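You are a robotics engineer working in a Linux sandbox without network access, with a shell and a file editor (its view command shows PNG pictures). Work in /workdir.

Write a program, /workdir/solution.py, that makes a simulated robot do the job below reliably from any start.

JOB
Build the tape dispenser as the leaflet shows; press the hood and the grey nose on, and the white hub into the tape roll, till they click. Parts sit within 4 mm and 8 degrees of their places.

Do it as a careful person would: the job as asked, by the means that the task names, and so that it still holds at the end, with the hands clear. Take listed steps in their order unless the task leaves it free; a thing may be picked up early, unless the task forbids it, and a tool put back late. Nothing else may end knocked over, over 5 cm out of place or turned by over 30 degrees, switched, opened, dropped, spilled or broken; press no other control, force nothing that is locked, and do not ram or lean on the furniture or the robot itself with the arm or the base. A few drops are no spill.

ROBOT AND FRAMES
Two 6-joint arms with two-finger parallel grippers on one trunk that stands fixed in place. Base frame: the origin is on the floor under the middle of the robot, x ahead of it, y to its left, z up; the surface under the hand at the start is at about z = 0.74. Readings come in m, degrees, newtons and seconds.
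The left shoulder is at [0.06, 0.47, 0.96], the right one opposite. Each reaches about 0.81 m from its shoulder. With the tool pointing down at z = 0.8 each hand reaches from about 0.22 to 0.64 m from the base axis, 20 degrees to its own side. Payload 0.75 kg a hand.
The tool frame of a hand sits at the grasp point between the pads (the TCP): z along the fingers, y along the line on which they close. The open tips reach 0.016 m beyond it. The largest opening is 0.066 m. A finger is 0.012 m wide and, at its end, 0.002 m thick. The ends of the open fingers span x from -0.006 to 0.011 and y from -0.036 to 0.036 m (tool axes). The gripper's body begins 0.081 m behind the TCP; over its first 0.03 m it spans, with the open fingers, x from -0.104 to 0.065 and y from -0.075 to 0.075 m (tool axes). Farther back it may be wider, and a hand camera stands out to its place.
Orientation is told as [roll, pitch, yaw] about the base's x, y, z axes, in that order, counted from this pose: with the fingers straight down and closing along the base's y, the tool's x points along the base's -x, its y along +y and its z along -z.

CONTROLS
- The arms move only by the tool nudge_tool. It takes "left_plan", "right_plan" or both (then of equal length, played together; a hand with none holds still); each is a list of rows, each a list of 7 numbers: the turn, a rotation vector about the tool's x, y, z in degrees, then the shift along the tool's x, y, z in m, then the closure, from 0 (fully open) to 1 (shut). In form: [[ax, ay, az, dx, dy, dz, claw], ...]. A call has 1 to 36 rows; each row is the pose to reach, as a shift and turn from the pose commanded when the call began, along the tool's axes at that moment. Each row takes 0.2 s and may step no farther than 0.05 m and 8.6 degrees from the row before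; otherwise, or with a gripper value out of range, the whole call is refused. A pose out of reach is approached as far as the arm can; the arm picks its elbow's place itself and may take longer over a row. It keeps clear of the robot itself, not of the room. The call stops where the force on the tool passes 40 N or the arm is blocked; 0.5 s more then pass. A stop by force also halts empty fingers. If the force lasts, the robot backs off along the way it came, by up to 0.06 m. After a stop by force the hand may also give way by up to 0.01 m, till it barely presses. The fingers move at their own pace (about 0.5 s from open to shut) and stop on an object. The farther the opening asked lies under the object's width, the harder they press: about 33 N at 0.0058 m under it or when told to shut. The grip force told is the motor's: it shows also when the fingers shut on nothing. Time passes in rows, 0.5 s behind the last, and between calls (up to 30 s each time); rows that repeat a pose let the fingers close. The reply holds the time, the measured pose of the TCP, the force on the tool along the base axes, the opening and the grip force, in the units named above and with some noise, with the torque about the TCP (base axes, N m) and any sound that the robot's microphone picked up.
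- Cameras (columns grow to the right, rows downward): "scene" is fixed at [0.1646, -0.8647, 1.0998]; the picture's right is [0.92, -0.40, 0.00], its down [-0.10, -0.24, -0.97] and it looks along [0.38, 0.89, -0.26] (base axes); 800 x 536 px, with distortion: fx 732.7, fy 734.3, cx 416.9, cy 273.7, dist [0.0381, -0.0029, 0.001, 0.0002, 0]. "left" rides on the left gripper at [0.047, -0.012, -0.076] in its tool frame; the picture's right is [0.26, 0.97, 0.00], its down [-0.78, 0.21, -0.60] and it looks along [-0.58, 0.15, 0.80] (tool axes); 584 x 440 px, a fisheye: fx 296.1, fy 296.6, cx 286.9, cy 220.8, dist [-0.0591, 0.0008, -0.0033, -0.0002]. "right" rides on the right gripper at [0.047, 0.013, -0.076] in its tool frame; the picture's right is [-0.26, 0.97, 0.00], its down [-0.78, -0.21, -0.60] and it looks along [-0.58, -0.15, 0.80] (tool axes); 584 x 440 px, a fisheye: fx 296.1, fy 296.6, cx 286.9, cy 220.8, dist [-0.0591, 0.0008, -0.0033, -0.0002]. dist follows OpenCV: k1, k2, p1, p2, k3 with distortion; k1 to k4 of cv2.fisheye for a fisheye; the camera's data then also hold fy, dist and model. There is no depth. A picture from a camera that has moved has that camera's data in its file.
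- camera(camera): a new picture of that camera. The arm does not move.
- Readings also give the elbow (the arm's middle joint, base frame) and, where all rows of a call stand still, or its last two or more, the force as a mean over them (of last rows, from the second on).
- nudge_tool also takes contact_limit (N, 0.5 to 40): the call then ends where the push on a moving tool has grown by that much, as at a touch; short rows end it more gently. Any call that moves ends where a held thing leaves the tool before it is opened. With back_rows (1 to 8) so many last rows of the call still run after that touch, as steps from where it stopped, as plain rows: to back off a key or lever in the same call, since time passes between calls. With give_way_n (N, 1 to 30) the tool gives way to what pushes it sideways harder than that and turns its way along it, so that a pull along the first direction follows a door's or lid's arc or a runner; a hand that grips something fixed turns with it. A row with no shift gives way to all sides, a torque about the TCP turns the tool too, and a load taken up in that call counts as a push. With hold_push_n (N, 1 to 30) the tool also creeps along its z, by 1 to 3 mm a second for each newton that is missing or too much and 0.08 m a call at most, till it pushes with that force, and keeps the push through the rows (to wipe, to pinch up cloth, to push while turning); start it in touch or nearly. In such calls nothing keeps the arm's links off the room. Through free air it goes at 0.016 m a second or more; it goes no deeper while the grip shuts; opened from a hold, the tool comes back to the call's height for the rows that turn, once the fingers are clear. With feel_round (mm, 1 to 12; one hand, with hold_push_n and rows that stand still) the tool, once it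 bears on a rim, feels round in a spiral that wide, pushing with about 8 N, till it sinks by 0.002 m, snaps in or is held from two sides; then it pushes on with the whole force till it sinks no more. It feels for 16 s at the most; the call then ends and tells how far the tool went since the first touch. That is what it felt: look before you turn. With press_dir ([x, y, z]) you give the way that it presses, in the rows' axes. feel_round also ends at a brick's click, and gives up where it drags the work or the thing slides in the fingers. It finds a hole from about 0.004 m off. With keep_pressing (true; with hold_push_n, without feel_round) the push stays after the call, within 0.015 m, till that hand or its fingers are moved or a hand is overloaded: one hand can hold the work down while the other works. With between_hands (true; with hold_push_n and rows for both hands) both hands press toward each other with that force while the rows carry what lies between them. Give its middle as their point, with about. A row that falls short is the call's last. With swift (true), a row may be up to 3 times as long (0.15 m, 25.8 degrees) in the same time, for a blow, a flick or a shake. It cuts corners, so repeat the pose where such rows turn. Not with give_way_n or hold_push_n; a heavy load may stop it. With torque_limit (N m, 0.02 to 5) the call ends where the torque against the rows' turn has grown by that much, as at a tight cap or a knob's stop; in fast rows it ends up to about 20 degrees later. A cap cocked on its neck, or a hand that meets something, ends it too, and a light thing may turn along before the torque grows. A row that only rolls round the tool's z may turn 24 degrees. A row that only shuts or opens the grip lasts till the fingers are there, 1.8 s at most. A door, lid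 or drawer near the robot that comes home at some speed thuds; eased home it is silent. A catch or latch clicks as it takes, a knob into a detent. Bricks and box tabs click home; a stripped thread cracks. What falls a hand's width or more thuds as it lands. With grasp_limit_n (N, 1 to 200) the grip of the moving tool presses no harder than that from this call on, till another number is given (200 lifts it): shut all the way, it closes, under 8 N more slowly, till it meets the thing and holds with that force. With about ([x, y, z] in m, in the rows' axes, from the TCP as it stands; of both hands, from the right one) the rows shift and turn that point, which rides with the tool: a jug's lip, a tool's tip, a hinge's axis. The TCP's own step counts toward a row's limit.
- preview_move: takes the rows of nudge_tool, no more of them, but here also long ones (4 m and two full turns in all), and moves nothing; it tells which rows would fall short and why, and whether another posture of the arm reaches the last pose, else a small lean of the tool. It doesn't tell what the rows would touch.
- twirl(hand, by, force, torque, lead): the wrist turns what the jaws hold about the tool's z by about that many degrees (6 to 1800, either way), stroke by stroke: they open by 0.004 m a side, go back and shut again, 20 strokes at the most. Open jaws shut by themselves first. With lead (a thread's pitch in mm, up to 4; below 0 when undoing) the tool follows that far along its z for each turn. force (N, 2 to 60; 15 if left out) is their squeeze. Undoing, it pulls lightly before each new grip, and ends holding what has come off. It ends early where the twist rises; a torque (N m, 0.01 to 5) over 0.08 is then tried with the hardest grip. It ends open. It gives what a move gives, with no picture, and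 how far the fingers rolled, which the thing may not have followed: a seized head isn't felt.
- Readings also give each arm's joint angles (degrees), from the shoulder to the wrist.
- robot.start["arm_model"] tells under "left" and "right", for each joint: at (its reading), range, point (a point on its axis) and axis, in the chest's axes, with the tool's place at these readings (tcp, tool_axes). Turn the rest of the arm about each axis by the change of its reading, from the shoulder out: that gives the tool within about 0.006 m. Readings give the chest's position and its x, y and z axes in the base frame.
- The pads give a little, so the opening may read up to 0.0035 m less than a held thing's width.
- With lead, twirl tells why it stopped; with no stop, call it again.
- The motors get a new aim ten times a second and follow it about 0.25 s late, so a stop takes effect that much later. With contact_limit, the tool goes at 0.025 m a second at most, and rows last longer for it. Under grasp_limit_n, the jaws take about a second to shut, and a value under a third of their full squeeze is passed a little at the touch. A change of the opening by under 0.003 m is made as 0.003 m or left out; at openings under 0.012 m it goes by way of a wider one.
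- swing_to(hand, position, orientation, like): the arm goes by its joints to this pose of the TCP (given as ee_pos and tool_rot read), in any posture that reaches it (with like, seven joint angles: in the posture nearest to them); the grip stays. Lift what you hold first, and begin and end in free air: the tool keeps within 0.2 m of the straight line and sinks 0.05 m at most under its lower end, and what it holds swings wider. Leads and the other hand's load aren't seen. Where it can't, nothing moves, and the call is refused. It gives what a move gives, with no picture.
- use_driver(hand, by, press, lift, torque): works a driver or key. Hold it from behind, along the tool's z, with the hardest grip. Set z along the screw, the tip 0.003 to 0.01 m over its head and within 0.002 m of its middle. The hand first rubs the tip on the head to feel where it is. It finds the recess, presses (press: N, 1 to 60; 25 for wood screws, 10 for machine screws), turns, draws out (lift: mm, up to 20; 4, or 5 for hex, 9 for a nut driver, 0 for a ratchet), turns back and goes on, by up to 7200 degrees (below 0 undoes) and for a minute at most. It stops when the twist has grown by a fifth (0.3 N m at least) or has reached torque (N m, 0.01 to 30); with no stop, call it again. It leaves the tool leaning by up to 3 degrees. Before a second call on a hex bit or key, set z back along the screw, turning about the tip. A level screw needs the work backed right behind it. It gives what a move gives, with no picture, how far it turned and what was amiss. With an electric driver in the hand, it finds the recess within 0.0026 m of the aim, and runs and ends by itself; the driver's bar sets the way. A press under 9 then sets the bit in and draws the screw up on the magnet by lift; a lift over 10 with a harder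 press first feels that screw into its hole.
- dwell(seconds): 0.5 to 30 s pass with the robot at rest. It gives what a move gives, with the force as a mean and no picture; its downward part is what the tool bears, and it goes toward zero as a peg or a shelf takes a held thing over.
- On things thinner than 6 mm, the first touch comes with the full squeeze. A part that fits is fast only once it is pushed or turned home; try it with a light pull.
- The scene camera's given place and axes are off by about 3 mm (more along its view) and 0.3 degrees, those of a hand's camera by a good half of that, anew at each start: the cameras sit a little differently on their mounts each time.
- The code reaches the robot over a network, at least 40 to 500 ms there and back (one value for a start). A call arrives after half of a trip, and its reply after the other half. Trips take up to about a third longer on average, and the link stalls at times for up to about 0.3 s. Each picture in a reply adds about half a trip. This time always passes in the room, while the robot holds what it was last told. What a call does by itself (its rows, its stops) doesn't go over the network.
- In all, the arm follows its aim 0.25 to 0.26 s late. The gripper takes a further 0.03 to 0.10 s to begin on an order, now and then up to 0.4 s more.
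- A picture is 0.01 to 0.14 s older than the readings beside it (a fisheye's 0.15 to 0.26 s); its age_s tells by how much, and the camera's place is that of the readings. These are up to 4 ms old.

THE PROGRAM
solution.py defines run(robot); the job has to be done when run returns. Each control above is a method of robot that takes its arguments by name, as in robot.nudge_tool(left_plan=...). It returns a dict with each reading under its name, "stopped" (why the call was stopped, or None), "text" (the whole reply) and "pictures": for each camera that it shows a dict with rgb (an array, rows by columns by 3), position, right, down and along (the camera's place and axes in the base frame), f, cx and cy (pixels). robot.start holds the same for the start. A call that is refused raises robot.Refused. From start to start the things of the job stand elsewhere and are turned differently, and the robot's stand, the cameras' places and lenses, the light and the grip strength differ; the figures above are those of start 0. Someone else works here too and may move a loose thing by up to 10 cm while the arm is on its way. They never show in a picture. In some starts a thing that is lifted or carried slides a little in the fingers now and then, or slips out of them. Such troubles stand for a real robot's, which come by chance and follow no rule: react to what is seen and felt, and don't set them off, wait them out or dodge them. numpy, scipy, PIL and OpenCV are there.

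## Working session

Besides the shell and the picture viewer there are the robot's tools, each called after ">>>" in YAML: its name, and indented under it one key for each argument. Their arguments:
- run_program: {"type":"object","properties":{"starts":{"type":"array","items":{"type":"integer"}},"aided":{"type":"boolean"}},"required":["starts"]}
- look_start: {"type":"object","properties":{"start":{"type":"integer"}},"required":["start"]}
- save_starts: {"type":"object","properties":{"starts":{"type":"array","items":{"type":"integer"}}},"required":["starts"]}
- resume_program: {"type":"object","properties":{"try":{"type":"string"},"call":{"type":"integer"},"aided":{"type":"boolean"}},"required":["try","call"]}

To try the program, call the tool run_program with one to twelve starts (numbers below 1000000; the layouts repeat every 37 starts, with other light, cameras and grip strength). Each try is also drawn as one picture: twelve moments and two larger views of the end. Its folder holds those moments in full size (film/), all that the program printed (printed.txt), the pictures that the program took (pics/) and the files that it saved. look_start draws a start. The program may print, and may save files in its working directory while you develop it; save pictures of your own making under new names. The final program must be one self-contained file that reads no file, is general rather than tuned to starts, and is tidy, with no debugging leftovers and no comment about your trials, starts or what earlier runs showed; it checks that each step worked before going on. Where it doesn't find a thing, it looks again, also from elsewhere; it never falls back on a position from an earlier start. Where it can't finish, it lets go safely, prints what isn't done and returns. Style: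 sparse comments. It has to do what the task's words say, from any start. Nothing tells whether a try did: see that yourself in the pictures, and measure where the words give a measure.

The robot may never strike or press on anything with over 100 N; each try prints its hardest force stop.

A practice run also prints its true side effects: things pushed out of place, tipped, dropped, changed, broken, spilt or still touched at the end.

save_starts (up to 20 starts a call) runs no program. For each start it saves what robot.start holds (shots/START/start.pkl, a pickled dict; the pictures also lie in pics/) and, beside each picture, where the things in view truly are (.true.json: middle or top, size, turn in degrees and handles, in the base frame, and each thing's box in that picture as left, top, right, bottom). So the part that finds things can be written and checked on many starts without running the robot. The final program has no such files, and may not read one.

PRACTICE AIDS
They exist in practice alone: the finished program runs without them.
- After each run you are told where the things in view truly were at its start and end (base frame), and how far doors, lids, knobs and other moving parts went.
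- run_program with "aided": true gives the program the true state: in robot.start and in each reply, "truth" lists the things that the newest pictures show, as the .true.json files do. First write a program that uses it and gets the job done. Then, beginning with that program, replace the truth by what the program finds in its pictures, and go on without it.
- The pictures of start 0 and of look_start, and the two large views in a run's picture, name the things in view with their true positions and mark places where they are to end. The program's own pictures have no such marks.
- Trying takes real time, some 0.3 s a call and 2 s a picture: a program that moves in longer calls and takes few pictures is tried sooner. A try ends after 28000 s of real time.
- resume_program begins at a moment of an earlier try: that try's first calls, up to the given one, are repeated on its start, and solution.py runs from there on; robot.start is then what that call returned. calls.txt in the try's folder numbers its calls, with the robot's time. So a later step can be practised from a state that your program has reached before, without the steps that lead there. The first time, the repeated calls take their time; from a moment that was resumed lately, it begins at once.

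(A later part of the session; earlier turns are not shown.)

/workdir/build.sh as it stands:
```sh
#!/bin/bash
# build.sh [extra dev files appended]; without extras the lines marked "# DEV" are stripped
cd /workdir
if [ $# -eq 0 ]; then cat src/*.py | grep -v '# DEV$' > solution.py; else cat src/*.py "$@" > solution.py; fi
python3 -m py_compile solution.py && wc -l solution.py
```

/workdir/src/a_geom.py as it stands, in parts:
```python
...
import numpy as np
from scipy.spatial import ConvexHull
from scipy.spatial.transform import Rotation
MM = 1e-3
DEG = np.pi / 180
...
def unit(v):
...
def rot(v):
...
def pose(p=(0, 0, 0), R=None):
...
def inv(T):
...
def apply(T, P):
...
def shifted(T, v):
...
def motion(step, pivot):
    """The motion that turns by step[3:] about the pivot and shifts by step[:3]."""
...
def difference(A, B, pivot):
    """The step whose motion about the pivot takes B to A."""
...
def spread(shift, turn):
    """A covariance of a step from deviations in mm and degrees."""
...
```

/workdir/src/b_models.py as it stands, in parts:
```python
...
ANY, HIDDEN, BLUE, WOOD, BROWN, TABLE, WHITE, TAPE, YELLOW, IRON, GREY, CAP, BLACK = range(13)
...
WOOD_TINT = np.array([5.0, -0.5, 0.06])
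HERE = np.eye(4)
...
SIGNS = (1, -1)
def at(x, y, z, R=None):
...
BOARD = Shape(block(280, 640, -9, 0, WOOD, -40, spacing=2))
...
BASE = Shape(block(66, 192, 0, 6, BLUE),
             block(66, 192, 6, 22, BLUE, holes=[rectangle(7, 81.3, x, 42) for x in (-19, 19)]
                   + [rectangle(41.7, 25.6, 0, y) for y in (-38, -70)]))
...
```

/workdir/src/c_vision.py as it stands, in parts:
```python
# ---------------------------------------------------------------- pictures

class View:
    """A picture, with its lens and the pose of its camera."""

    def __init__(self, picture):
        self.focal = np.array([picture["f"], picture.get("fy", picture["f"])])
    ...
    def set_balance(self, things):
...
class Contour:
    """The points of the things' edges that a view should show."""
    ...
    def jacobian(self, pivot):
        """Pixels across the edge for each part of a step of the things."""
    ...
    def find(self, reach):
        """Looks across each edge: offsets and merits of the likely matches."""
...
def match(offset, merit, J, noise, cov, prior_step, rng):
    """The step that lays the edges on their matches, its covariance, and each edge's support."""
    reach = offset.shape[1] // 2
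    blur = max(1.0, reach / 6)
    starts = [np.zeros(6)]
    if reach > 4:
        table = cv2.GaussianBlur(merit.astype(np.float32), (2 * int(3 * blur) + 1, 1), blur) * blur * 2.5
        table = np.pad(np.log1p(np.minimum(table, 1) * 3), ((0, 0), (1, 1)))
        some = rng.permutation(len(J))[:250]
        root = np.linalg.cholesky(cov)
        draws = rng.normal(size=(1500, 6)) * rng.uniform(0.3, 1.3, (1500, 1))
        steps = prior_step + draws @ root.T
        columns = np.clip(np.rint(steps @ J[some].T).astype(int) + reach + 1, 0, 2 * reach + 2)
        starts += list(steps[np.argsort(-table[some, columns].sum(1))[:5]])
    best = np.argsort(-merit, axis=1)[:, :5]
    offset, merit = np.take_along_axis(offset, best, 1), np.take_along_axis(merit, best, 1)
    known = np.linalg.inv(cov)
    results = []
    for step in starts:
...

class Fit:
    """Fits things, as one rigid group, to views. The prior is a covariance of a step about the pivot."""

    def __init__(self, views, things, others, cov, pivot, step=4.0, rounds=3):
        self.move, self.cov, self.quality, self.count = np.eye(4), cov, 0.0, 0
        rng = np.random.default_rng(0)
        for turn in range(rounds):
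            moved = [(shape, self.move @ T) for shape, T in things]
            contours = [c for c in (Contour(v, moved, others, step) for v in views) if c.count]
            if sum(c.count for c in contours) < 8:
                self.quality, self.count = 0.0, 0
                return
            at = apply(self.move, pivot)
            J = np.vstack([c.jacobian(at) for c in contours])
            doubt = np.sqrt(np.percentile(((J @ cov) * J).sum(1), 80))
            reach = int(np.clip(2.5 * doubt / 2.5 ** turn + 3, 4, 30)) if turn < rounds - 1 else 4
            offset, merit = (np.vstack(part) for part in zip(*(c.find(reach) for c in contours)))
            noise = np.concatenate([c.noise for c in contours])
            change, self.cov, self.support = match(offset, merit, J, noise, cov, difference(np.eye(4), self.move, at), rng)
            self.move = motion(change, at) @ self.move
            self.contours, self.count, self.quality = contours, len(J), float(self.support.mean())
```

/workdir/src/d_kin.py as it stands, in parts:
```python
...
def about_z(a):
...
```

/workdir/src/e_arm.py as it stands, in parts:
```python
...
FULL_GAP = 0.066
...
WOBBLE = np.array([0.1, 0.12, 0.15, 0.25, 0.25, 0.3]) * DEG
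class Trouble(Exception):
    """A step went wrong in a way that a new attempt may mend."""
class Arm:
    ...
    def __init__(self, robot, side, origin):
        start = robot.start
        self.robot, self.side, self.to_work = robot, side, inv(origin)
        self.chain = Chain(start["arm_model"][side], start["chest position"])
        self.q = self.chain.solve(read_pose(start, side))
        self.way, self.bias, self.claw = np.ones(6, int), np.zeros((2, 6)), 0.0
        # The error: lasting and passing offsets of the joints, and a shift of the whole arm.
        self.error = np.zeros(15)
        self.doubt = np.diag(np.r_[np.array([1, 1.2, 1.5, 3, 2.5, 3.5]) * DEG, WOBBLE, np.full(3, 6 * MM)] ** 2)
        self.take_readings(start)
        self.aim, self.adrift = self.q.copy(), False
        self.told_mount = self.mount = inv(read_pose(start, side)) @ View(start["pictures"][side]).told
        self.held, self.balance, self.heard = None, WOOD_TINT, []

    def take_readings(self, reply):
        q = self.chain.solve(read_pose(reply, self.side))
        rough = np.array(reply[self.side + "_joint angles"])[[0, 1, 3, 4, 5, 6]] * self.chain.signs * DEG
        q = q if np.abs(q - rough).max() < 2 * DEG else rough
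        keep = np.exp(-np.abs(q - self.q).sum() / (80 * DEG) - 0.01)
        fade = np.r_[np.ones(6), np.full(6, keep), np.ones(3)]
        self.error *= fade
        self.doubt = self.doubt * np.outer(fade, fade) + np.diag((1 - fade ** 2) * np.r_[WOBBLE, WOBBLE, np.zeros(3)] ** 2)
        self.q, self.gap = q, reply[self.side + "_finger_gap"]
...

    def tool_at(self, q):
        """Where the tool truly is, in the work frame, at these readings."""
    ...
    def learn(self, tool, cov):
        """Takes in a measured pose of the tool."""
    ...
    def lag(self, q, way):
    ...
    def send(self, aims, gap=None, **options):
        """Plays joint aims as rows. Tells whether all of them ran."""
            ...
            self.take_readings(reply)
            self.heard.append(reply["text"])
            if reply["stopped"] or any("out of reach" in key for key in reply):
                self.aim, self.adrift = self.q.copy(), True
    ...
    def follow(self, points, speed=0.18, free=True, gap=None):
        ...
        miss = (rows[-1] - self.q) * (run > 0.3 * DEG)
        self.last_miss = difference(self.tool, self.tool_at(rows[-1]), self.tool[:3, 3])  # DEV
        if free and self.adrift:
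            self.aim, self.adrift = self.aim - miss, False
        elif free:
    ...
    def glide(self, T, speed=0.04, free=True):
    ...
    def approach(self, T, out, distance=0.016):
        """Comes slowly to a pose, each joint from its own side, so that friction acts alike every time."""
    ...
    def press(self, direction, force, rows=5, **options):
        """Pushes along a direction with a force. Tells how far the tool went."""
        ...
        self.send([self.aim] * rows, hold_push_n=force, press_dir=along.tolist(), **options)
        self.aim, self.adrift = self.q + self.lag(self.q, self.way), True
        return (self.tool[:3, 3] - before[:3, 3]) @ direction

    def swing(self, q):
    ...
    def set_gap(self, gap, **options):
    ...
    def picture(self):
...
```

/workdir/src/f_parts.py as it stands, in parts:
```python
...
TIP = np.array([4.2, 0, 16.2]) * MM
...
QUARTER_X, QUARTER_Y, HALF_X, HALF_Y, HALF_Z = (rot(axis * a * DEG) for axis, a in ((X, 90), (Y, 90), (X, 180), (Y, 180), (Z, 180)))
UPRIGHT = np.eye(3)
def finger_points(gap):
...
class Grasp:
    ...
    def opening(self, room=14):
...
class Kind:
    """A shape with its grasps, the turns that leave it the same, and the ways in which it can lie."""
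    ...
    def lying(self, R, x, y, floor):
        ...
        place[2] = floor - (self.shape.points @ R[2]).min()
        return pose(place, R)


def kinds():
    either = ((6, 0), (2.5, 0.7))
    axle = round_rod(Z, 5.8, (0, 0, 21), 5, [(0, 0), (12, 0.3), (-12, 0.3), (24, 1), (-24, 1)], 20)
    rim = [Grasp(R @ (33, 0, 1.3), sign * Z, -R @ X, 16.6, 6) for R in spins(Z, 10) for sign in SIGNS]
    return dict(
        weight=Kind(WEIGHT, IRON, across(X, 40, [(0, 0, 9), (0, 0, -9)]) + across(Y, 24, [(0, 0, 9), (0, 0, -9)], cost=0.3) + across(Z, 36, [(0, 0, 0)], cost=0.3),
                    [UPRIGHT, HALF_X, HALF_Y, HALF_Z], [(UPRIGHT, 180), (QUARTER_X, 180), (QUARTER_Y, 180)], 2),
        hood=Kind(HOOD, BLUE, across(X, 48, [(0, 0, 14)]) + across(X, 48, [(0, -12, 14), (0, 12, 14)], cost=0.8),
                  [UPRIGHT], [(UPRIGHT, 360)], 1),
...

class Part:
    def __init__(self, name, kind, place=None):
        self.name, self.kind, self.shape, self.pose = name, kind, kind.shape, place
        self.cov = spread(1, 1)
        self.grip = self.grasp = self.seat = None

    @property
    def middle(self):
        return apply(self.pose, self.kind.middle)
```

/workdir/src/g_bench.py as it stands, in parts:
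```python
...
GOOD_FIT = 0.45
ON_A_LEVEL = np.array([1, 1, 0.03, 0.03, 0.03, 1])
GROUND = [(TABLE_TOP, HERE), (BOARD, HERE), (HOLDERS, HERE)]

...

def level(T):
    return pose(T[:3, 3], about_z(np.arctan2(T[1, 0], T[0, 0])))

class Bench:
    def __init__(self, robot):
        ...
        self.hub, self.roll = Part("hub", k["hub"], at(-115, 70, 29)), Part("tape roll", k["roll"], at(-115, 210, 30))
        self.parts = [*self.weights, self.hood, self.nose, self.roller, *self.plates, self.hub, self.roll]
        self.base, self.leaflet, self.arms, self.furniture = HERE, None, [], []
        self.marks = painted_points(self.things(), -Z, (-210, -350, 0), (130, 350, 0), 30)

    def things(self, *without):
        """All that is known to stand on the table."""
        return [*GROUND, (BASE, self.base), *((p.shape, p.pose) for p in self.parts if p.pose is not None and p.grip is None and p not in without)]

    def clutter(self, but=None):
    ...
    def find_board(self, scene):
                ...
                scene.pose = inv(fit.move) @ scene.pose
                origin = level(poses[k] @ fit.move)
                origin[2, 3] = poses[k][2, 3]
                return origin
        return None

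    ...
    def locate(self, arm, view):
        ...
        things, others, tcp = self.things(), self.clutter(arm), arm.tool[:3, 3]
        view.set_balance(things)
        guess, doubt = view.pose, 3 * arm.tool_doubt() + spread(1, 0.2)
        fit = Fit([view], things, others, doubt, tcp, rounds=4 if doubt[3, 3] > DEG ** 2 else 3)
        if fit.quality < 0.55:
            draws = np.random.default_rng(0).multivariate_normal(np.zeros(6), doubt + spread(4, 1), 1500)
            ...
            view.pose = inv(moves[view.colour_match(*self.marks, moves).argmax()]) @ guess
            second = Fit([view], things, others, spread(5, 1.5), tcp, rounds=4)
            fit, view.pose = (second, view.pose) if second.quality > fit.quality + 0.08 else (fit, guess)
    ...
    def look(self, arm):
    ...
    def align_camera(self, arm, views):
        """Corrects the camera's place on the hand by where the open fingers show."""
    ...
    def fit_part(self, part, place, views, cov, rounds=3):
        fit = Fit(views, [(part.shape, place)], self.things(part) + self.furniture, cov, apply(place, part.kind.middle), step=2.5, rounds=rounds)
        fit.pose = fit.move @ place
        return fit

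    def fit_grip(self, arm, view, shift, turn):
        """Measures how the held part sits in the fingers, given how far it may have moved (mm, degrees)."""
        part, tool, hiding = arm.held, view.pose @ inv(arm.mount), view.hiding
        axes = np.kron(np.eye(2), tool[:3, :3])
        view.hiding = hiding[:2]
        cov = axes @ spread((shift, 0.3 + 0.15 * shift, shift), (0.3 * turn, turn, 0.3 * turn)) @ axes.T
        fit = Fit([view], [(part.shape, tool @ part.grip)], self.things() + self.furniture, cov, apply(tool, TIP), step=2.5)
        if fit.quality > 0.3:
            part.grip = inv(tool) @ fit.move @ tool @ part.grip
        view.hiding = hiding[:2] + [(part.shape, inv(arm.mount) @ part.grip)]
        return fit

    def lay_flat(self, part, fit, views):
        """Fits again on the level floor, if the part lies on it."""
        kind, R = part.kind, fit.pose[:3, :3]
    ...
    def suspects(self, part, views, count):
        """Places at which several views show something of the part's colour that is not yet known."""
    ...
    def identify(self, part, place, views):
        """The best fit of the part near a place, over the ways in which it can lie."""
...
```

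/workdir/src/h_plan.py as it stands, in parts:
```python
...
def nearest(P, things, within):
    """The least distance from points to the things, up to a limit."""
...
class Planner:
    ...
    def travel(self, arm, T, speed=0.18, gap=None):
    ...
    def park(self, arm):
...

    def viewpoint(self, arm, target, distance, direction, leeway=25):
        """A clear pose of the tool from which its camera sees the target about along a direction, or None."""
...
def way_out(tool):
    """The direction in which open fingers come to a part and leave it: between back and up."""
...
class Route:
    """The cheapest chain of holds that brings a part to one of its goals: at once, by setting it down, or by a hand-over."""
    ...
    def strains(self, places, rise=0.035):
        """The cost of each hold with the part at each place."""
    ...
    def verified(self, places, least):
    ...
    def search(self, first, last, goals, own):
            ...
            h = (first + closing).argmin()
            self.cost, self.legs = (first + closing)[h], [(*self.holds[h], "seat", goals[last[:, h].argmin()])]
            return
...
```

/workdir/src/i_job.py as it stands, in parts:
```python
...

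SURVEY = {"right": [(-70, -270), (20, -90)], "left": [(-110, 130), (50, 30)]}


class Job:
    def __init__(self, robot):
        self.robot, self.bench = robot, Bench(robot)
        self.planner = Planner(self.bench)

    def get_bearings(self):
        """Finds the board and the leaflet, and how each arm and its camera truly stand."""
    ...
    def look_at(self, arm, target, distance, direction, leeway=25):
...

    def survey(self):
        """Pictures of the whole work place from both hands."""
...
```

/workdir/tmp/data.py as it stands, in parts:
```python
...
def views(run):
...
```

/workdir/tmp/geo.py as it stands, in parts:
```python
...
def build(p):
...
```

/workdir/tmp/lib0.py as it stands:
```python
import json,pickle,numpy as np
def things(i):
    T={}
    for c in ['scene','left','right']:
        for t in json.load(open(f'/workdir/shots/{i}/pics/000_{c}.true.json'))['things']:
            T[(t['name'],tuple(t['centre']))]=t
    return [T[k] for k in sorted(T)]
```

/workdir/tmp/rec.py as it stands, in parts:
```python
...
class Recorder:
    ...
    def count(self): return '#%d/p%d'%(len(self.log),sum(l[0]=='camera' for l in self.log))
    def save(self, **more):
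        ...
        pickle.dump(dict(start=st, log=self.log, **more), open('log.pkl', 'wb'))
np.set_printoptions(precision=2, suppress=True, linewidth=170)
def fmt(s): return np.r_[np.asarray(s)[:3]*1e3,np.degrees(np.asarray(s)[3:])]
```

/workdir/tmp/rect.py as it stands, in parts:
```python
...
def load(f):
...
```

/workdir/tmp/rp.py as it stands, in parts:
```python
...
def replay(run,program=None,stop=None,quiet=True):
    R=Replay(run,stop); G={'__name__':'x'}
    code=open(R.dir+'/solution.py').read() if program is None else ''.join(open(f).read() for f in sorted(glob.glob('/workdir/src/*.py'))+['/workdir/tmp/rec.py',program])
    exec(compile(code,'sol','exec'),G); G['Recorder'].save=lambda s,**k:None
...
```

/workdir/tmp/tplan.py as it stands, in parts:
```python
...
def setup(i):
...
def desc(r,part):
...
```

View /workdir/tmp/o.png

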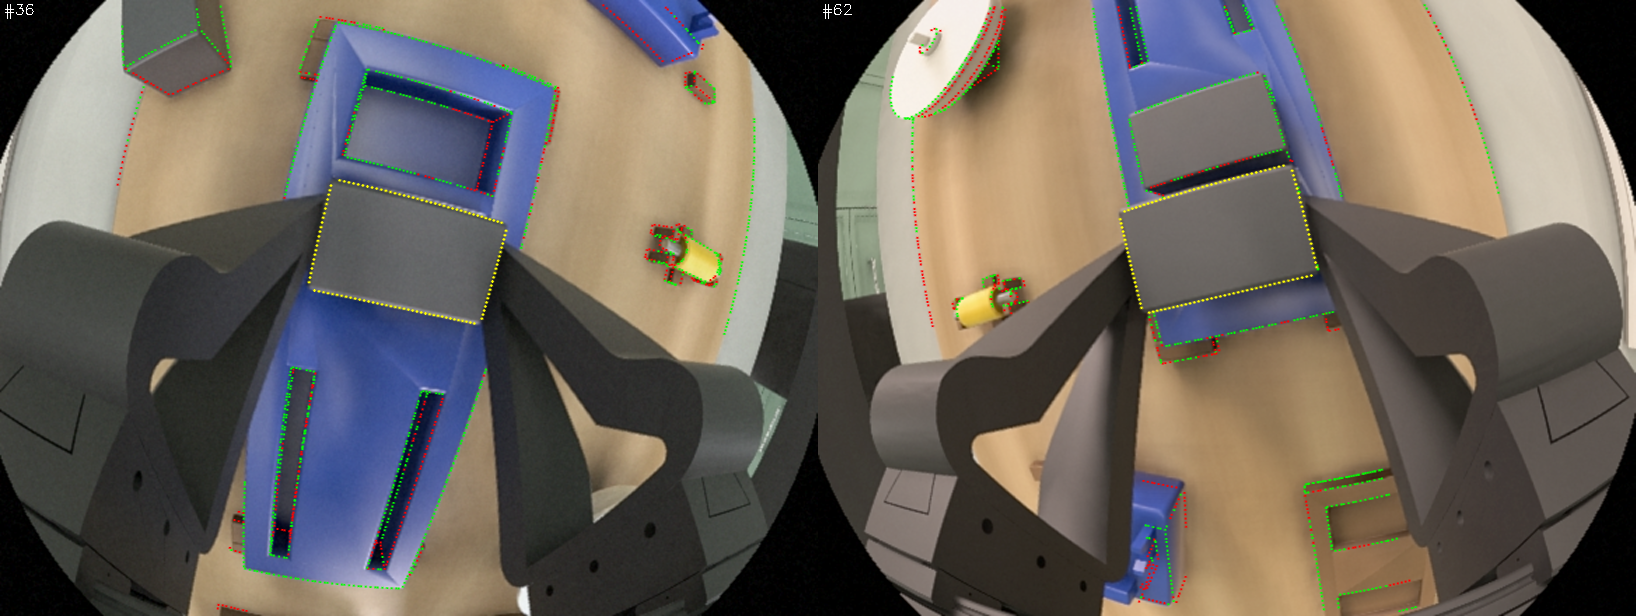

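```bash
cd /workdir
python3 - <<'EOF'
import pickle
D=pickle.load(open('/workdir/runs/012_start4/log.pkl','rb'))
print([ (k,v) for k,v in D['log'][90][2].items() if k in('heard','stopped') or 'stop' in k])
f='/workdir/src/c_vision.py'; s=open(f).read()
s=s.replace("starts = [np.zeros(6)]","starts = [np.zeros(len(cov))]").replace("size=(1500, 6)","size=(1500, len(cov))")
a=s.index("class Fit:")
s=s[:a]+'''class Fit:
    """Fits things, as one rigid group, to views. The prior is a covariance of a step about the pivot.
    So many of the first things as are loose may also slide together against the rest."""

    def __init__(self, views, things, others, cov, pivot, step=4.0, rounds=3, loose=0):
        self.move, self.slide, self.cov, self.quality, self.count = HERE, HERE, cov, 0.0, 0
        rng = np.random.default_rng(0)
        prior = block_diag(cov, PLAY) if loose else cov
        for turn in range(rounds):
            moved = [(shape, self.move @ (self.slide if k < loose else HERE) @ T) for k, (shape, T) in enumerate(things)]
            contours = [c for c in (Contour(v, moved, others, step) for v in views) if c.count]
            if sum(c.count for c in contours) < 8:
                self.quality, self.count = 0.0, 0
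                return
            centre = apply(self.move, pivot)
            J, home = np.vstack([c.jacobian(centre) for c in contours]), difference(HERE, self.move, centre)
            if loose:
                J = np.c_[J, np.vstack([c.jacobian(self.move[:3, 3]) * (c.owner < loose)[:, None] for c in contours])]
                home = np.r_[home, difference(HERE, self.slide, np.zeros(3))]
            doubt = np.sqrt(np.percentile(((J @ prior) * J).sum(1), 80))
            reach = int(np.clip(2.5 * doubt / 2.5 ** turn + 3, 4, 30)) if turn < rounds - 1 else 4
            offset, merit = (np.vstack(part) for part in zip(*(c.find(reach) for c in contours)))
            change, left, support = match(offset, merit, J, np.concatenate([c.noise for c in contours]), prior, home, rng)
            self.move, self.cov = motion(change[:6], centre) @ self.move, left[:6, :6]
            if loose:
                self.slide = motion(change[6:], np.zeros(3)) @ self.slide
            self.count, self.quality = len(J), float(support.mean())


'''
s=s.replace("# ---------------------------------------------------------------- pictures\n","# ---------------------------------------------------------------- pictures\n\nON_A_LEVEL = np.array([1, 1, 0.03, 0.03, 0.03, 1])\nPLAY = spread(0.7 * ON_A_LEVEL[:3], 0.35 * ON_A_LEVEL[3:])\n\n")
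open(f,'w').write(s)
f='/workdir/src/a_geom.py'; s=open(f).read()
s=s.replace("from scipy.spatial import ConvexHull","from scipy.linalg import block_diag\nfrom scipy.spatial import ConvexHull")
open(f,'w').write(s)

f='/workdir/src/f_parts.py'; s=open(f).read()
a=s.index("class Part:")
s=s[:a]+'''class Part:
    """Its pose in the work frame is None while unknown. Its grip is its pose in the tool that holds it."""

    def __init__(self, name, kind, place=None):
        self.name, self.kind, self.shape, self.pose = name, kind, kind.shape, place
        self.grip = self.grasp = self.seat = None
        self.sure, self.views = place is not None, []

    @property
    def middle(self):
        return apply(self.pose, self.kind.middle)


class Seat:
    """A part's place on its host. The part comes from above, over the last mm of depth with so many mm of play."""

    def __init__(self, host, place, depth, play, clicks=False):
        self.host, self.place, self.depth, self.play, self.clicks = host, place, depth * MM, play * MM, clicks

    def goals(self, part):
        return [self.host.pose @ self.place @ pose(R=R) for R in part.kind.same]

    def miss(self, part, place):
        """How far a pose of the part lies from here, as a step."""
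        goal = min(self.goals(part), key=lambda T: -np.trace(T[:3, :3].T @ place[:3, :3]))
        goal = part.kind.spun_like(goal, place)
        return difference(place, goal, apply(goal, part.kind.middle))


'''
s=s.replace('''        return pose(place, R)

''','''        return pose(place, R)

    def spun_like(self, T, other):
        """A round part's pose, turned about its axis to be nearest to another."""
        if self.axis is None:
            return T
        a, b = np.roll(self.axis, 1), np.roll(self.axis, 2)
        R = T[:3, :3].T @ other[:3, :3]
        return T @ pose(R=rot(self.axis * np.arctan2(b @ R @ a - a @ R @ b, a @ R @ a + b @ R @ b)))

''',1)
s=s.replace('''    return dict(
''','''    return dict(
        base=Kind(BASE, BLUE, [], [UPRIGHT], []),
''')
open(f,'w').write(s)

f='/workdir/src/g_bench.py'; s=open(f).read()
s=s.replace("ON_A_LEVEL = np.array([1, 1, 0.03, 0.03, 0.03, 1])\n","")
s=s.replace('''        self.parts = [*self.weights, self.hood, self.nose, self.roller, *self.plates, self.hub, self.roll]
        self.base, self.leaflet, self.arms, self.furniture = HERE, None, [], []
''','''        self.base = Part("base", k["base"], HERE)
        self.parts = [self.base, *self.weights, self.hood, self.nose, self.roller, *self.plates, self.hub, self.roll]
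        self.built, self.leaflet, self.arms, self.furniture = [self.base], None, [], []
''')
s=s.replace('''        """All that is known to stand on the table."""
        return [*GROUND, (BASE, self.base), *((p.shape, p.pose) for p in self.parts if p.pose is not None and p.grip is None and p not in without)]
''','''        """All that is known to stand on the table, beginning with what is built."""
        parts = self.built + [p for p in self.parts if p not in self.built]
        return [(p.shape, p.pose) for p in parts if p.pose is not None and p.grip is None and p not in without] + GROUND
''')
s=s.replace("rounds=4 if doubt[3, 3] > DEG ** 2 else 3)","rounds=4 if doubt[3, 3] > DEG ** 2 else 3, loose=len(self.built))")
s=s.replace("second = Fit([view], things, others, spread(5, 1.5), tcp, rounds=4)","second = Fit([view], things, others, spread(5, 1.5), tcp, rounds=4, loose=len(self.built))")
s=s.replace('''            view.set_balance(things)
            arm.learn(''','''            view.set_balance(things)
            for part in self.built:
                part.pose = level(fit.slide) @ part.pose
            arm.learn(''')
s=s.replace('''def level(T):
    return pose(T[:3, 3], about_z(np.arctan2(T[1, 0], T[0, 0])))''','''def level(T, height=0.0):
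    return pose(np.r_[T[:2, 3], height], about_z(np.arctan2(T[1, 0], T[0, 0])))''')
s=s.replace('''                origin = level(poses[k] @ fit.move)
                origin[2, 3] = poses[k][2, 3]
                return origin
''','''                return level(poses[k] @ fit.move, poses[k][2, 3])
''')
a=s.index("    def fit_grip("); b=s.index("    def lay_flat(")
s=s[:a]+'''    def fit_grip(self, arm, view, shift, turn):
        """Measures how the held part sits in the fingers: within so many mm and degrees as before, or slid. Gives the fit's quality."""
        part, tool = arm.held, view.pose @ inv(arm.mount)
        axes, place, view.hiding = np.kron(np.eye(2), tool[:3, :3]), tool @ part.grip, view.hiding[:2]
        fit, slid = (Fit([view], [(part.shape, place)], self.things() + view.others, axes @ cov @ axes.T, apply(tool, TIP), 2.5, rounds)
                     for cov, rounds in ((spread(shift, turn), 3), (spread((4, 1, 4), (4, 12, 4)), 4)))
        fit = slid if slid.quality > fit.quality + 0.06 else fit
        trace('  grip', round(fit.quality, 2), fit.count, 'SLID' * (fit is slid), fmt(difference(inv(tool) @ fit.move @ place, part.grip, TIP)), 'loc', round(view.fit.quality, 2), 'gap', arm.gap)  # DEV
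        if fit.quality > 0.3:
            part.grip = part.kind.spun_like(inv(tool) @ fit.move @ place, part.grip)
        view.hiding = view.hiding + [(part.shape, inv(arm.mount) @ part.grip)]
        return fit.quality

'''+s[b:]
s=s.replace("        fit.pose = fit.move @ place\n","        fit.pose = part.kind.spun_like(fit.move @ place, place)\n")
open(f,'w').write(s)

f='/workdir/src/e_arm.py'; s=open(f).read()
s=s.replace("np.diag((1 - fade ** 2) * np.r_[WOBBLE, WOBBLE, np.zeros(3)] ** 2)","np.diag(np.r_[np.zeros(6), (1 - keep ** 2) * WOBBLE ** 2, np.full(3, 0.15 * MM) ** 2])")
s=s.replace('''            self.heard.append(reply["text"])
''','''            self.heard += str(reply.get("heard", ""))
''').replace("self.held, self.balance, self.heard = None, WOOD_TINT, []",'self.held, self.balance, self.heard = None, WOOD_TINT, ""')
s=s.replace('''        self.last_miss = difference(self.tool, self.tool_at(rows[-1]), self.tool[:3, 3])  # DEV
''','''        self.last_miss = difference(self.tool, self.tool_at(rows[-1]), self.tool[:3, 3])  # DEV
        MOVES.append(dict(side=self.side, goal=rows[-1], q=self.q, aim=self.aim, way=self.way, run=run, free=free, adrift=self.adrift, held=self.held and self.held.name, speed=speed, bias=self.bias.copy()))  # DEV
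''')
s=s.replace('''        self.aim, self.adrift = self.q + self.lag(self.q, self.way), True
''','''        self.aim, self.adrift = self.q + self.lag(self.q, self.way), True
        self.doubt[12:, 12:] += np.eye(3) * MM ** 2
''')
open(f,'w').write(s)
EOF
sed -i 's/\bself.base, self.leaflet/self.leaflet/' src/g_bench.py; grep -n "b.base\|bench.base" -r src tmp/tplan.py tmp/t4.py | head
```

```text
[('stopped', 'stopped in row 7 (right hand): the force on the tool passed its limit at 40 N (the readings are from after the stop); the commanded pose is now the measured one'), ('heard', 'snap'), ('stops so far', '1, the hardest at 40 N'), ('stopped in row 7 (right hand)', 'the force on the tool passed its limit at 40 N (the readings are from after the stop); the commanded pose is now the measured one')]
```

```bash
cd /workdir && python3 - <<'EOF'
f='/workdir/src/i_job.py'; s=open(f).read()
a=s.index("    def survey(self)")
s=s[:a]+'''    def survey(self, turn=0):
        """Pictures of the whole work place from both hands; each turn is from elsewhere."""
        self.overview = []
        for arm in self.bench.arms:
            self.make_room(arm)
            spots, lean = np.array(SURVEY[arm.side]) + SURVEY_SHIFTS[turn], np.r_[np.array(SURVEY_SHIFTS[turn]) / 200 + (0.15, 0), -1]
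            views = [v for v in (self.look_at(arm, np.r_[spot, 0] * MM, 0.24, lean) for spot in spots) if v]
            if not self.surveyed:
                self.bench.align_camera(arm, views)
            self.overview += [v for v in views if v.located]
        self.surveyed = True

    def make_room(self, arm):
        for other in self.bench.arms:
            if other is not arm:
                self.planner.park(other)

    # -------------------------------------------------------- finding a part

    def candidates(self, part):
        fits = [self.bench.identify(part, place, self.overview) for place in self.bench.suspects(part, self.overview, 3)]
        trace(part.name, 'candidates', [(round(f.quality, 2), f.count, (apply(f.pose, part.kind.middle) * 1e3).round()) for f in fits if f])  # DEV
        return sorted((f for f in fits if f and f.quality > 0.3), key=lambda f: -f.quality * min(1, f.count / 80))

    def inspect(self, part):
        """Looks at the place of a part from near by and from two sides. Tells whether it is there."""
        bench, place, views = self.bench, part.middle, []
        arm = min(bench.arms, key=lambda a: np.linalg.norm(apply(a.to_work, a.chain.shoulder) - place))
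        self.make_room(arm)
        outward = unit((place - apply(arm.to_work, arm.chain.shoulder)) * (1, 1, 0))
        axis = part.pose[:3, 2] if part is bench.nose and abs(part.pose[2, 2]) < 0.7 else np.cross(Z, outward)
        for sign in SIGNS:
            view = self.look_at(arm, place, 0.125 + part.kind.radius, sign * 0.7 * axis + 0.2 * outward - Z, 36)
            views += [view] if view and view.located else []
        fit = bench.identify(part, place, views)
        trace(' inspect', len(views), fit and (round(fit.quality, 2), fit.count, fmt(difference(fit.pose, part.pose, place))))  # DEV
        part.sure = fit is not None and fit.quality > GOOD_FIT
        part.pose, part.views = (fit.pose, views) if part.sure else (None, [])
        return part.sure

    def find(self, part):
        if part.pose is not None and self.inspect(part):
            return
        for turn in range(len(SURVEY_SHIFTS)):
            self.survey(turn)
            for fit in self.candidates(part):
                part.pose = fit.pose
                if self.inspect(part):
                    return
        raise Failure(f"the {part.name} is not to be found")

    def take_stock(self):
        self.survey()
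        for part in (self.bench.hood, *self.bench.weights, self.bench.nose):
            for fit in self.candidates(part)[:1]:
                part.pose, part.views = fit.pose, self.overview
                part.sure = fit.quality > 0.68 and part is not self.bench.nose

    # -------------------------------------------------------- taking and leaving a part

    def confirm(self, part, view):
        """Corrects a part's pose by a new picture. Tells whether it was about where it was taken to be."""
        bench, before = self.bench, part.pose
        fit = bench.fit_part(part, before, [view], spread((1.5, 1.5, 0.7), (1, 1, 2)))
        trace('  confirm', round(fit.quality, 2), fit.count, fmt(difference(fit.pose, before, part.middle)), 'loc', round(view.fit.quality, 2))  # DEV
        if not view.located or fit.quality < GOOD_FIT:
            part.sure = False
            raise Trouble(f"the {part.name} is not where it was")
        part.pose = fit.pose

    def reach_for(self, arm, part, grasp, out):
        """Brings the open fingers round a part, from a little way out."""
        for attempt in range(3):
            tool = part.pose @ grasp.tool
            arm.approach(shifted(tool, out * 0.016), out)
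            arm.glide(tool, 0.025)
            self.bench.look(arm)
            miss = difference(inv(tool) @ arm.tool, HERE, TIP)
            trace('  at grasp', fmt(miss))  # DEV
            if np.abs(miss[:3]).max() < (1.5 + attempt) * MM:
                return
            arm.glide(shifted(tool, out * 0.03))
        raise Trouble(f"the {arm.side} hand does not get to the {part.name}")

    def close_on(self, arm, part, grasp):
        grip = inv(arm.tool) @ part.pose
        arm.set_gap(0)
        if not -SQUEEZE < arm.gap - grasp.width < 3 * MM:
            part.sure = False
            raise Trouble(f"the fingers missed the {part.name}")
        # The pads centre the part and square it up.
        settling = difference(inv(grasp.tool), grip, TIP) * (0, 1, 0, 0.7, 0, 0.7)
        part.grip, part.grasp, arm.held = motion(settling, TIP) @ grip, grasp, part

    def pick(self, arm, part, grasp):
        self.make_room(arm)
        tool = part.pose @ grasp.tool
        out = way_out(tool)
        self.planner.travel(arm, shifted(tool, out * 0.045), gap=self.planner.opening(part, grasp))
        self.confirm(part, self.bench.look(arm))
        self.reach_for(arm, part, grasp, out)
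        self.close_on(arm, part, grasp)
        self.watch(arm, (1.5, 0.6, 1.5), 1)
        arm.glide(shifted(arm.tool, Z * 0.04), 0.05)
        self.watch(arm)

    def watch(self, arm, shift=0.4, turn=0.3):
        """Looks where the hand is and how its part sits in it."""
        part = arm.held
        if arm.gap < part.grasp.width - SQUEEZE:
            raise Trouble(f"the {part.name} has slipped out")
        self.bench.fit_grip(arm, self.bench.look(arm), shift, turn)
        part.pose = arm.tool @ part.grip

    def let_go(self, arm):
        part = arm.held
        part.pose, part.grip, part.views, arm.held = arm.tool @ part.grip, None, [], None
        arm.set_gap(part.grasp.opening(8))
        arm.glide(shifted(arm.tool, way_out(arm.tool) * 0.04), free=False)

    def set_down(self, arm, place):
        part = arm.held
        self.planner.travel(arm, shifted(place, Z * 0.02) @ inv(part.grip), CARRYING)
        self.watch(arm)
        arm.approach(shifted(place, Z * 0.004) @ inv(part.grip), Z)
        arm.glide(shifted(place, Z * -MM) @ inv(part.grip), 0.02, free=False)
        self.let_go(arm)
        part.pose = level(part.pose @ inv(place)) @ place
        self.confirm(part, self.bench.look(arm))

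    def hand_over(self, giver, place, taker, grasp):
        part = giver.held
        self.planner.travel(giver, place @ inv(part.grip), CARRYING)
        self.watch(giver)
        tool = part.pose @ grasp.tool
        out = -tool[:3, 2]
        self.planner.travel(taker, shifted(tool, out * 0.05), gap=grasp.opening(24))
        for distance in (0.018, 0, None):
            view = self.bench.look(taker)
            fit = Fit([view], [(part.shape, part.pose)], self.bench.things() + view.others[:-1], spread(3, 2), part.middle, 2.5, 4)
            trace('  passing', round(fit.quality, 2), fit.count, fmt(difference(fit.move, HERE, part.middle)), 'loc', round(view.fit.quality, 2))  # DEV
            if fit.quality < 0.35:
                raise Trouble(f"the {taker.side} hand does not see the {part.name}")
            part.pose = taker.tool @ taker.mount @ inv(view.pose) @ part.kind.spun_like(fit.move @ part.pose, part.pose)
            if distance is not None:
                taker.approach(shifted(part.pose @ grasp.tool, out * distance), out)
        given = part.grasp
        self.close_on(taker, part, grasp)
        giver.held = None
        giver.set_gap(given.opening(12))
        giver.glide(shifted(giver.tool, giver.tool[:3, 2] * -0.05))
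        self.watch(taker, (1.5, 0.6, 1.5), 1.5)
        self.planner.park(giver)

    # -------------------------------------------------------- fitting a part

    def hover(self, arm, seat, over):
        """Lines the part up just above its seat."""
        part = arm.held
        for attempt in range(6):
            arm.approach(over(seat.depth + 2.5 * MM), Z)
            self.watch(arm)
            aim, points = over(seat.depth) @ part.grip, part.shape.points
            low = apply(aim, points)[:, 2]
            foot = points[low < low.min() + 4 * MM]
            miss = (apply(part.pose, foot) - apply(part.kind.spun_like(aim, part.pose), foot))[:, :2]
            trace('  hover', fmt(seat.miss(part, part.pose)), 'foot', (np.abs(miss).max(0) * 1e3), 'servo', fmt(arm.last_miss)[:3])  # DEV
            if np.abs(miss).max() < seat.play * (1 + attempt / 4):
                return

    def sink(self, arm, seat, over):
        """Lowers the part into its seat. Tells whether it went in."""
        part = arm.held

        def entered():
            trace('  sunk', fmt(seat.miss(part, arm.tool @ part.grip)), arm.force, arm.heard)  # DEV
            return seat.miss(part, arm.tool @ part.grip)[2] < seat.depth - 3 * MM

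        arm.glide(over(seat.depth - 6.5 * MM), 0.02, free=False)
        if not entered():
            arm.press(-Z, 8, 3, feel_round=3)
            if not entered():
                return False
        if not arm.heard:
            arm.glide(over(-0.5 * MM), 0.02, free=False)
        return entered()

    def press_home(self, arm):
        for force in (8, 14, 20, 25):
            if not arm.heard:
                went = arm.press(-Z, force, 8)
                trace('  press', force, round(went * 1e3, 1), arm.force, arm.heard)  # DEV
        return bool(arm.heard)

    def insert(self, arm, seat, goal):
        part, local = arm.held, inv(seat.host.pose) @ goal

        def over(height):
            return shifted(seat.host.pose @ local, Z * height) @ inv(part.grip)

        self.planner.travel(arm, over(seat.depth + 0.022), CARRYING)
        self.watch(arm)
        for _ in range(4):
            self.hover(arm, seat, over)
            arm.heard = ""
            if self.sink(arm, seat, over):
                break
            arm.glide(over(seat.depth + 0.018))
        else:
            raise Trouble(f"the {part.name} does not go in")
        clicked = seat.clicks and self.press_home(arm)
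        self.let_go(arm)
        part.pose = seat.host.pose @ local
        self.confirm(part, self.bench.look(arm))
        miss = seat.miss(part, part.pose)
        trace(' seated', fmt(miss), clicked)  # DEV
        if np.linalg.norm(miss[:3]) > 3 * MM or np.linalg.norm(miss[3:]) > 6 * DEG or seat.clicks > clicked:
            raise Trouble(f"the {part.name} does not sit right")
        home = seat.host.pose @ local
        part.pose, part.seat = level(part.pose @ inv(home)) @ home, seat

    def recover(self):
        """Gets both hands clear of whatever they are at."""
        for arm in self.bench.arms:
            part = arm.held
            if part and arm.gap < part.grasp.width - SQUEEZE:
                part.pose, part.grip, part.sure, arm.held = None, None, False, None
            if arm.tool[2, 3] < 0.14:
                if not arm.held:
                    arm.set_gap(min(FULL_GAP, arm.gap + 8 * MM))
                arm.glide(shifted(arm.tool, (Z if arm.held else way_out(arm.tool)) * 0.03), free=False)

    def advance(self, part, seats):
        """Takes the next step that brings a part nearer to a seat."""
        if not part.sure:
            return self.find(part)
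        goals = [(seat, goal) for seat in seats for goal in seat.goals(part)]
        route = Route(self.planner, part, [goal for _, goal in goals])
        trace(part.name, 'route %.1f' % route.cost, [(a.side, round(g.width * 1e3), h, round(np.degrees(np.arccos(-(T @ g.tool)[2, 2])))) for a, g, h, T in route.legs])  # DEV
        if not route.legs:
            raise Failure(f"the {part.name} is out of reach")
        arm, grasp, how, place = route.legs[0]
        if arm.held is not part:
            self.pick(arm, part, grasp)
        elif how == "board":
            self.set_down(arm, place)
        elif how == "air":
            self.hand_over(arm, place, *route.legs[1][:2])
        else:
            self.insert(arm, next(seat for seat, goal in goals if goal is place), place)

    def install(self, part, seats):
        for _ in range(24):
            try:
                self.advance(part, [seat for seat in seats if all(p.seat is not seat for p in self.bench.parts)])
            except Trouble as trouble:
                print(f"{trouble}; trying again")
                self.recover()
            if part.seat:
                if part.seat.host in self.bench.built:
                    self.bench.built.append(part)
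                return
        raise Failure(f"the {part.name} could not be fitted")

    def build(self):
        bench = self.bench
        base, hood = bench.base, bench.hood
        self.get_bearings()
        self.take_stock()
        pockets = [Seat(base, at(0, y, 24), 16, 1) for y in (-38, -70)]
        for weight in bench.weights:
            self.install(weight, pockets)
        self.install(hood, [Seat(base, at(0, -54, 22), 20, 1, clicks=True)])
        self.install(bench.nose, [Seat(hood, at(0, -18, 38.5), 12, 0.7, clicks=True)])
        self.install(bench.roller, [Seat(hood, at(0, 16, 34.25), 10, 1.2)])
        slots = [Seat(base, at(x, 42, 47), 16, 0.6) for x in (19, -19)]
        for plate in bench.plates:
            self.install(plate, slots)
        self.install(bench.hub, [Seat(bench.roll, HERE, 14, 0.8, clicks=True)])
        wheel = Part("hub with the roll", bench.kinds["wheel"], bench.hub.pose)
        bench.parts[-2:] = [wheel]
        self.install(wheel, [Seat(base, at(0, 42, 75, QUARTER_Y), 16, 1)])
        for arm in bench.arms:
            self.planner.park(arm)


def run(robot):
    job = Job(robot)
    try:
        job.build()
        print("The tape dispenser is built.")
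    except (Trouble, Failure) as reason:
        print(f"Not finished: {reason}.")
'''
s=s.replace('''"left": [(-110, 130), (50, 30)]}
''','''"left": [(-110, 130), (50, 30)]}
SURVEY_SHIFTS = [(0, 0), (-70, 60), (50, -70)]
SQUEEZE = 4.2 * MM
CARRYING = 0.12


class Failure(Exception):
    """The job can't go on."""
''').replace("        self.planner = Planner(self.bench)\n","        self.planner, self.overview, self.surveyed = Planner(self.bench), [], False\n")
s=s.replace('''        view = self.look_at''','''        view = self.look_at''')
open(f,'w').write(s)

f='/workdir/src/h_plan.py'; s=open(f).read()
s=s.replace('''    def viewpoint(self''','''    def opening(self, part, grasp):
        """How far the fingers can be open as they come to a part."""
        tool, things = part.pose @ grasp.tool, self.bench.things(part)
        rooms = [nearest(apply(tool, finger_points(grasp.opening(room))), things, 4 * MM) + 0.3 * room * MM for room in (14, 11, 9)]
        return grasp.opening((14, 11, 9)[int(np.argmax(rooms))])

    def viewpoint(self''')
s=s.replace('''self.cost, self.legs = (first + closing)[h], [(*self.holds[h], "seat", goals[last[:, h].argmin()])]''','''self.cost, self.legs = (first + closing)[h], [(*self.holds[h], "seat", goals[last[:, h].argmin()])]''')
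open(f,'w').write(s)

f='/workdir/tmp/rec.py'; s=open(f).read()
s+='''
MOVES=[]; REC=[]
def trace(*a): print(REC[0].count() if REC else '',*a)
def dev_run(robot, body):
    import sys
    robot=Recorder(robot); REC[:]=[robot]; out=sys.stdout; sys.stdout=open('trace.txt','w') if not getattr(robot.robot,'log',None) else out
    try: body(robot)
    except Exception: traceback.print_exc(file=sys.stdout)
    finally:
        robot.save(moves=MOVES)
        if sys.stdout is not out:
            sys.stdout.close(); sys.stdout=out; print('\\n'.join(l[:110] for l in open('trace.txt').read().split('\\n') if l and not l.startswith('#'))[-420:])
'''
open(f,'w').write(s)
open('/workdir/tmp/p_job.py','w').write('''plain_run=run
def run(robot): dev_run(robot,plain_run)
''')
f='/workdir/tmp/dev.py'; s=open(f).read()
s=s.replace("np.set_printoptions","MOVES=[]\ndef trace(*a): print(*a)\nnp.set_printoptions",1)
open(f,'w').write(s)
EOF
cat > tmp/dbg_nose.py <<'EOF'
from tplan import *
b,W=setup(int(sys.argv[1])); pl=Planner(b); p=b.nose
b.weights[0].pose,b.weights[1].pose=at(0,-38,24),at(0,-70,24); b.hood.pose=at(0,-54,22)
r=Route(pl,p,[at(0,-72,60.5)@pose(R=R) for R in p.kind.same]); print(desc(r,p), p.pose[:3,3]*1e3)
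s=r.strains(np.array([p.pose]))[0]; v=r.verified(np.array([p.pose]),2.5*MM)[0]; print(np.isfinite(s).sum(),(s<12).sum(),np.isfinite(v).sum())
EOF
cd tmp && python3 dbg_nose.py 4
```

```text
3.7 R25:40>50s [  -4. -357.   -1.]
50 50 23
```

```bash
cd /workdir && ./build.sh tmp/rec.py tmp/p_job.py
```

```text
1790 solution.py
```

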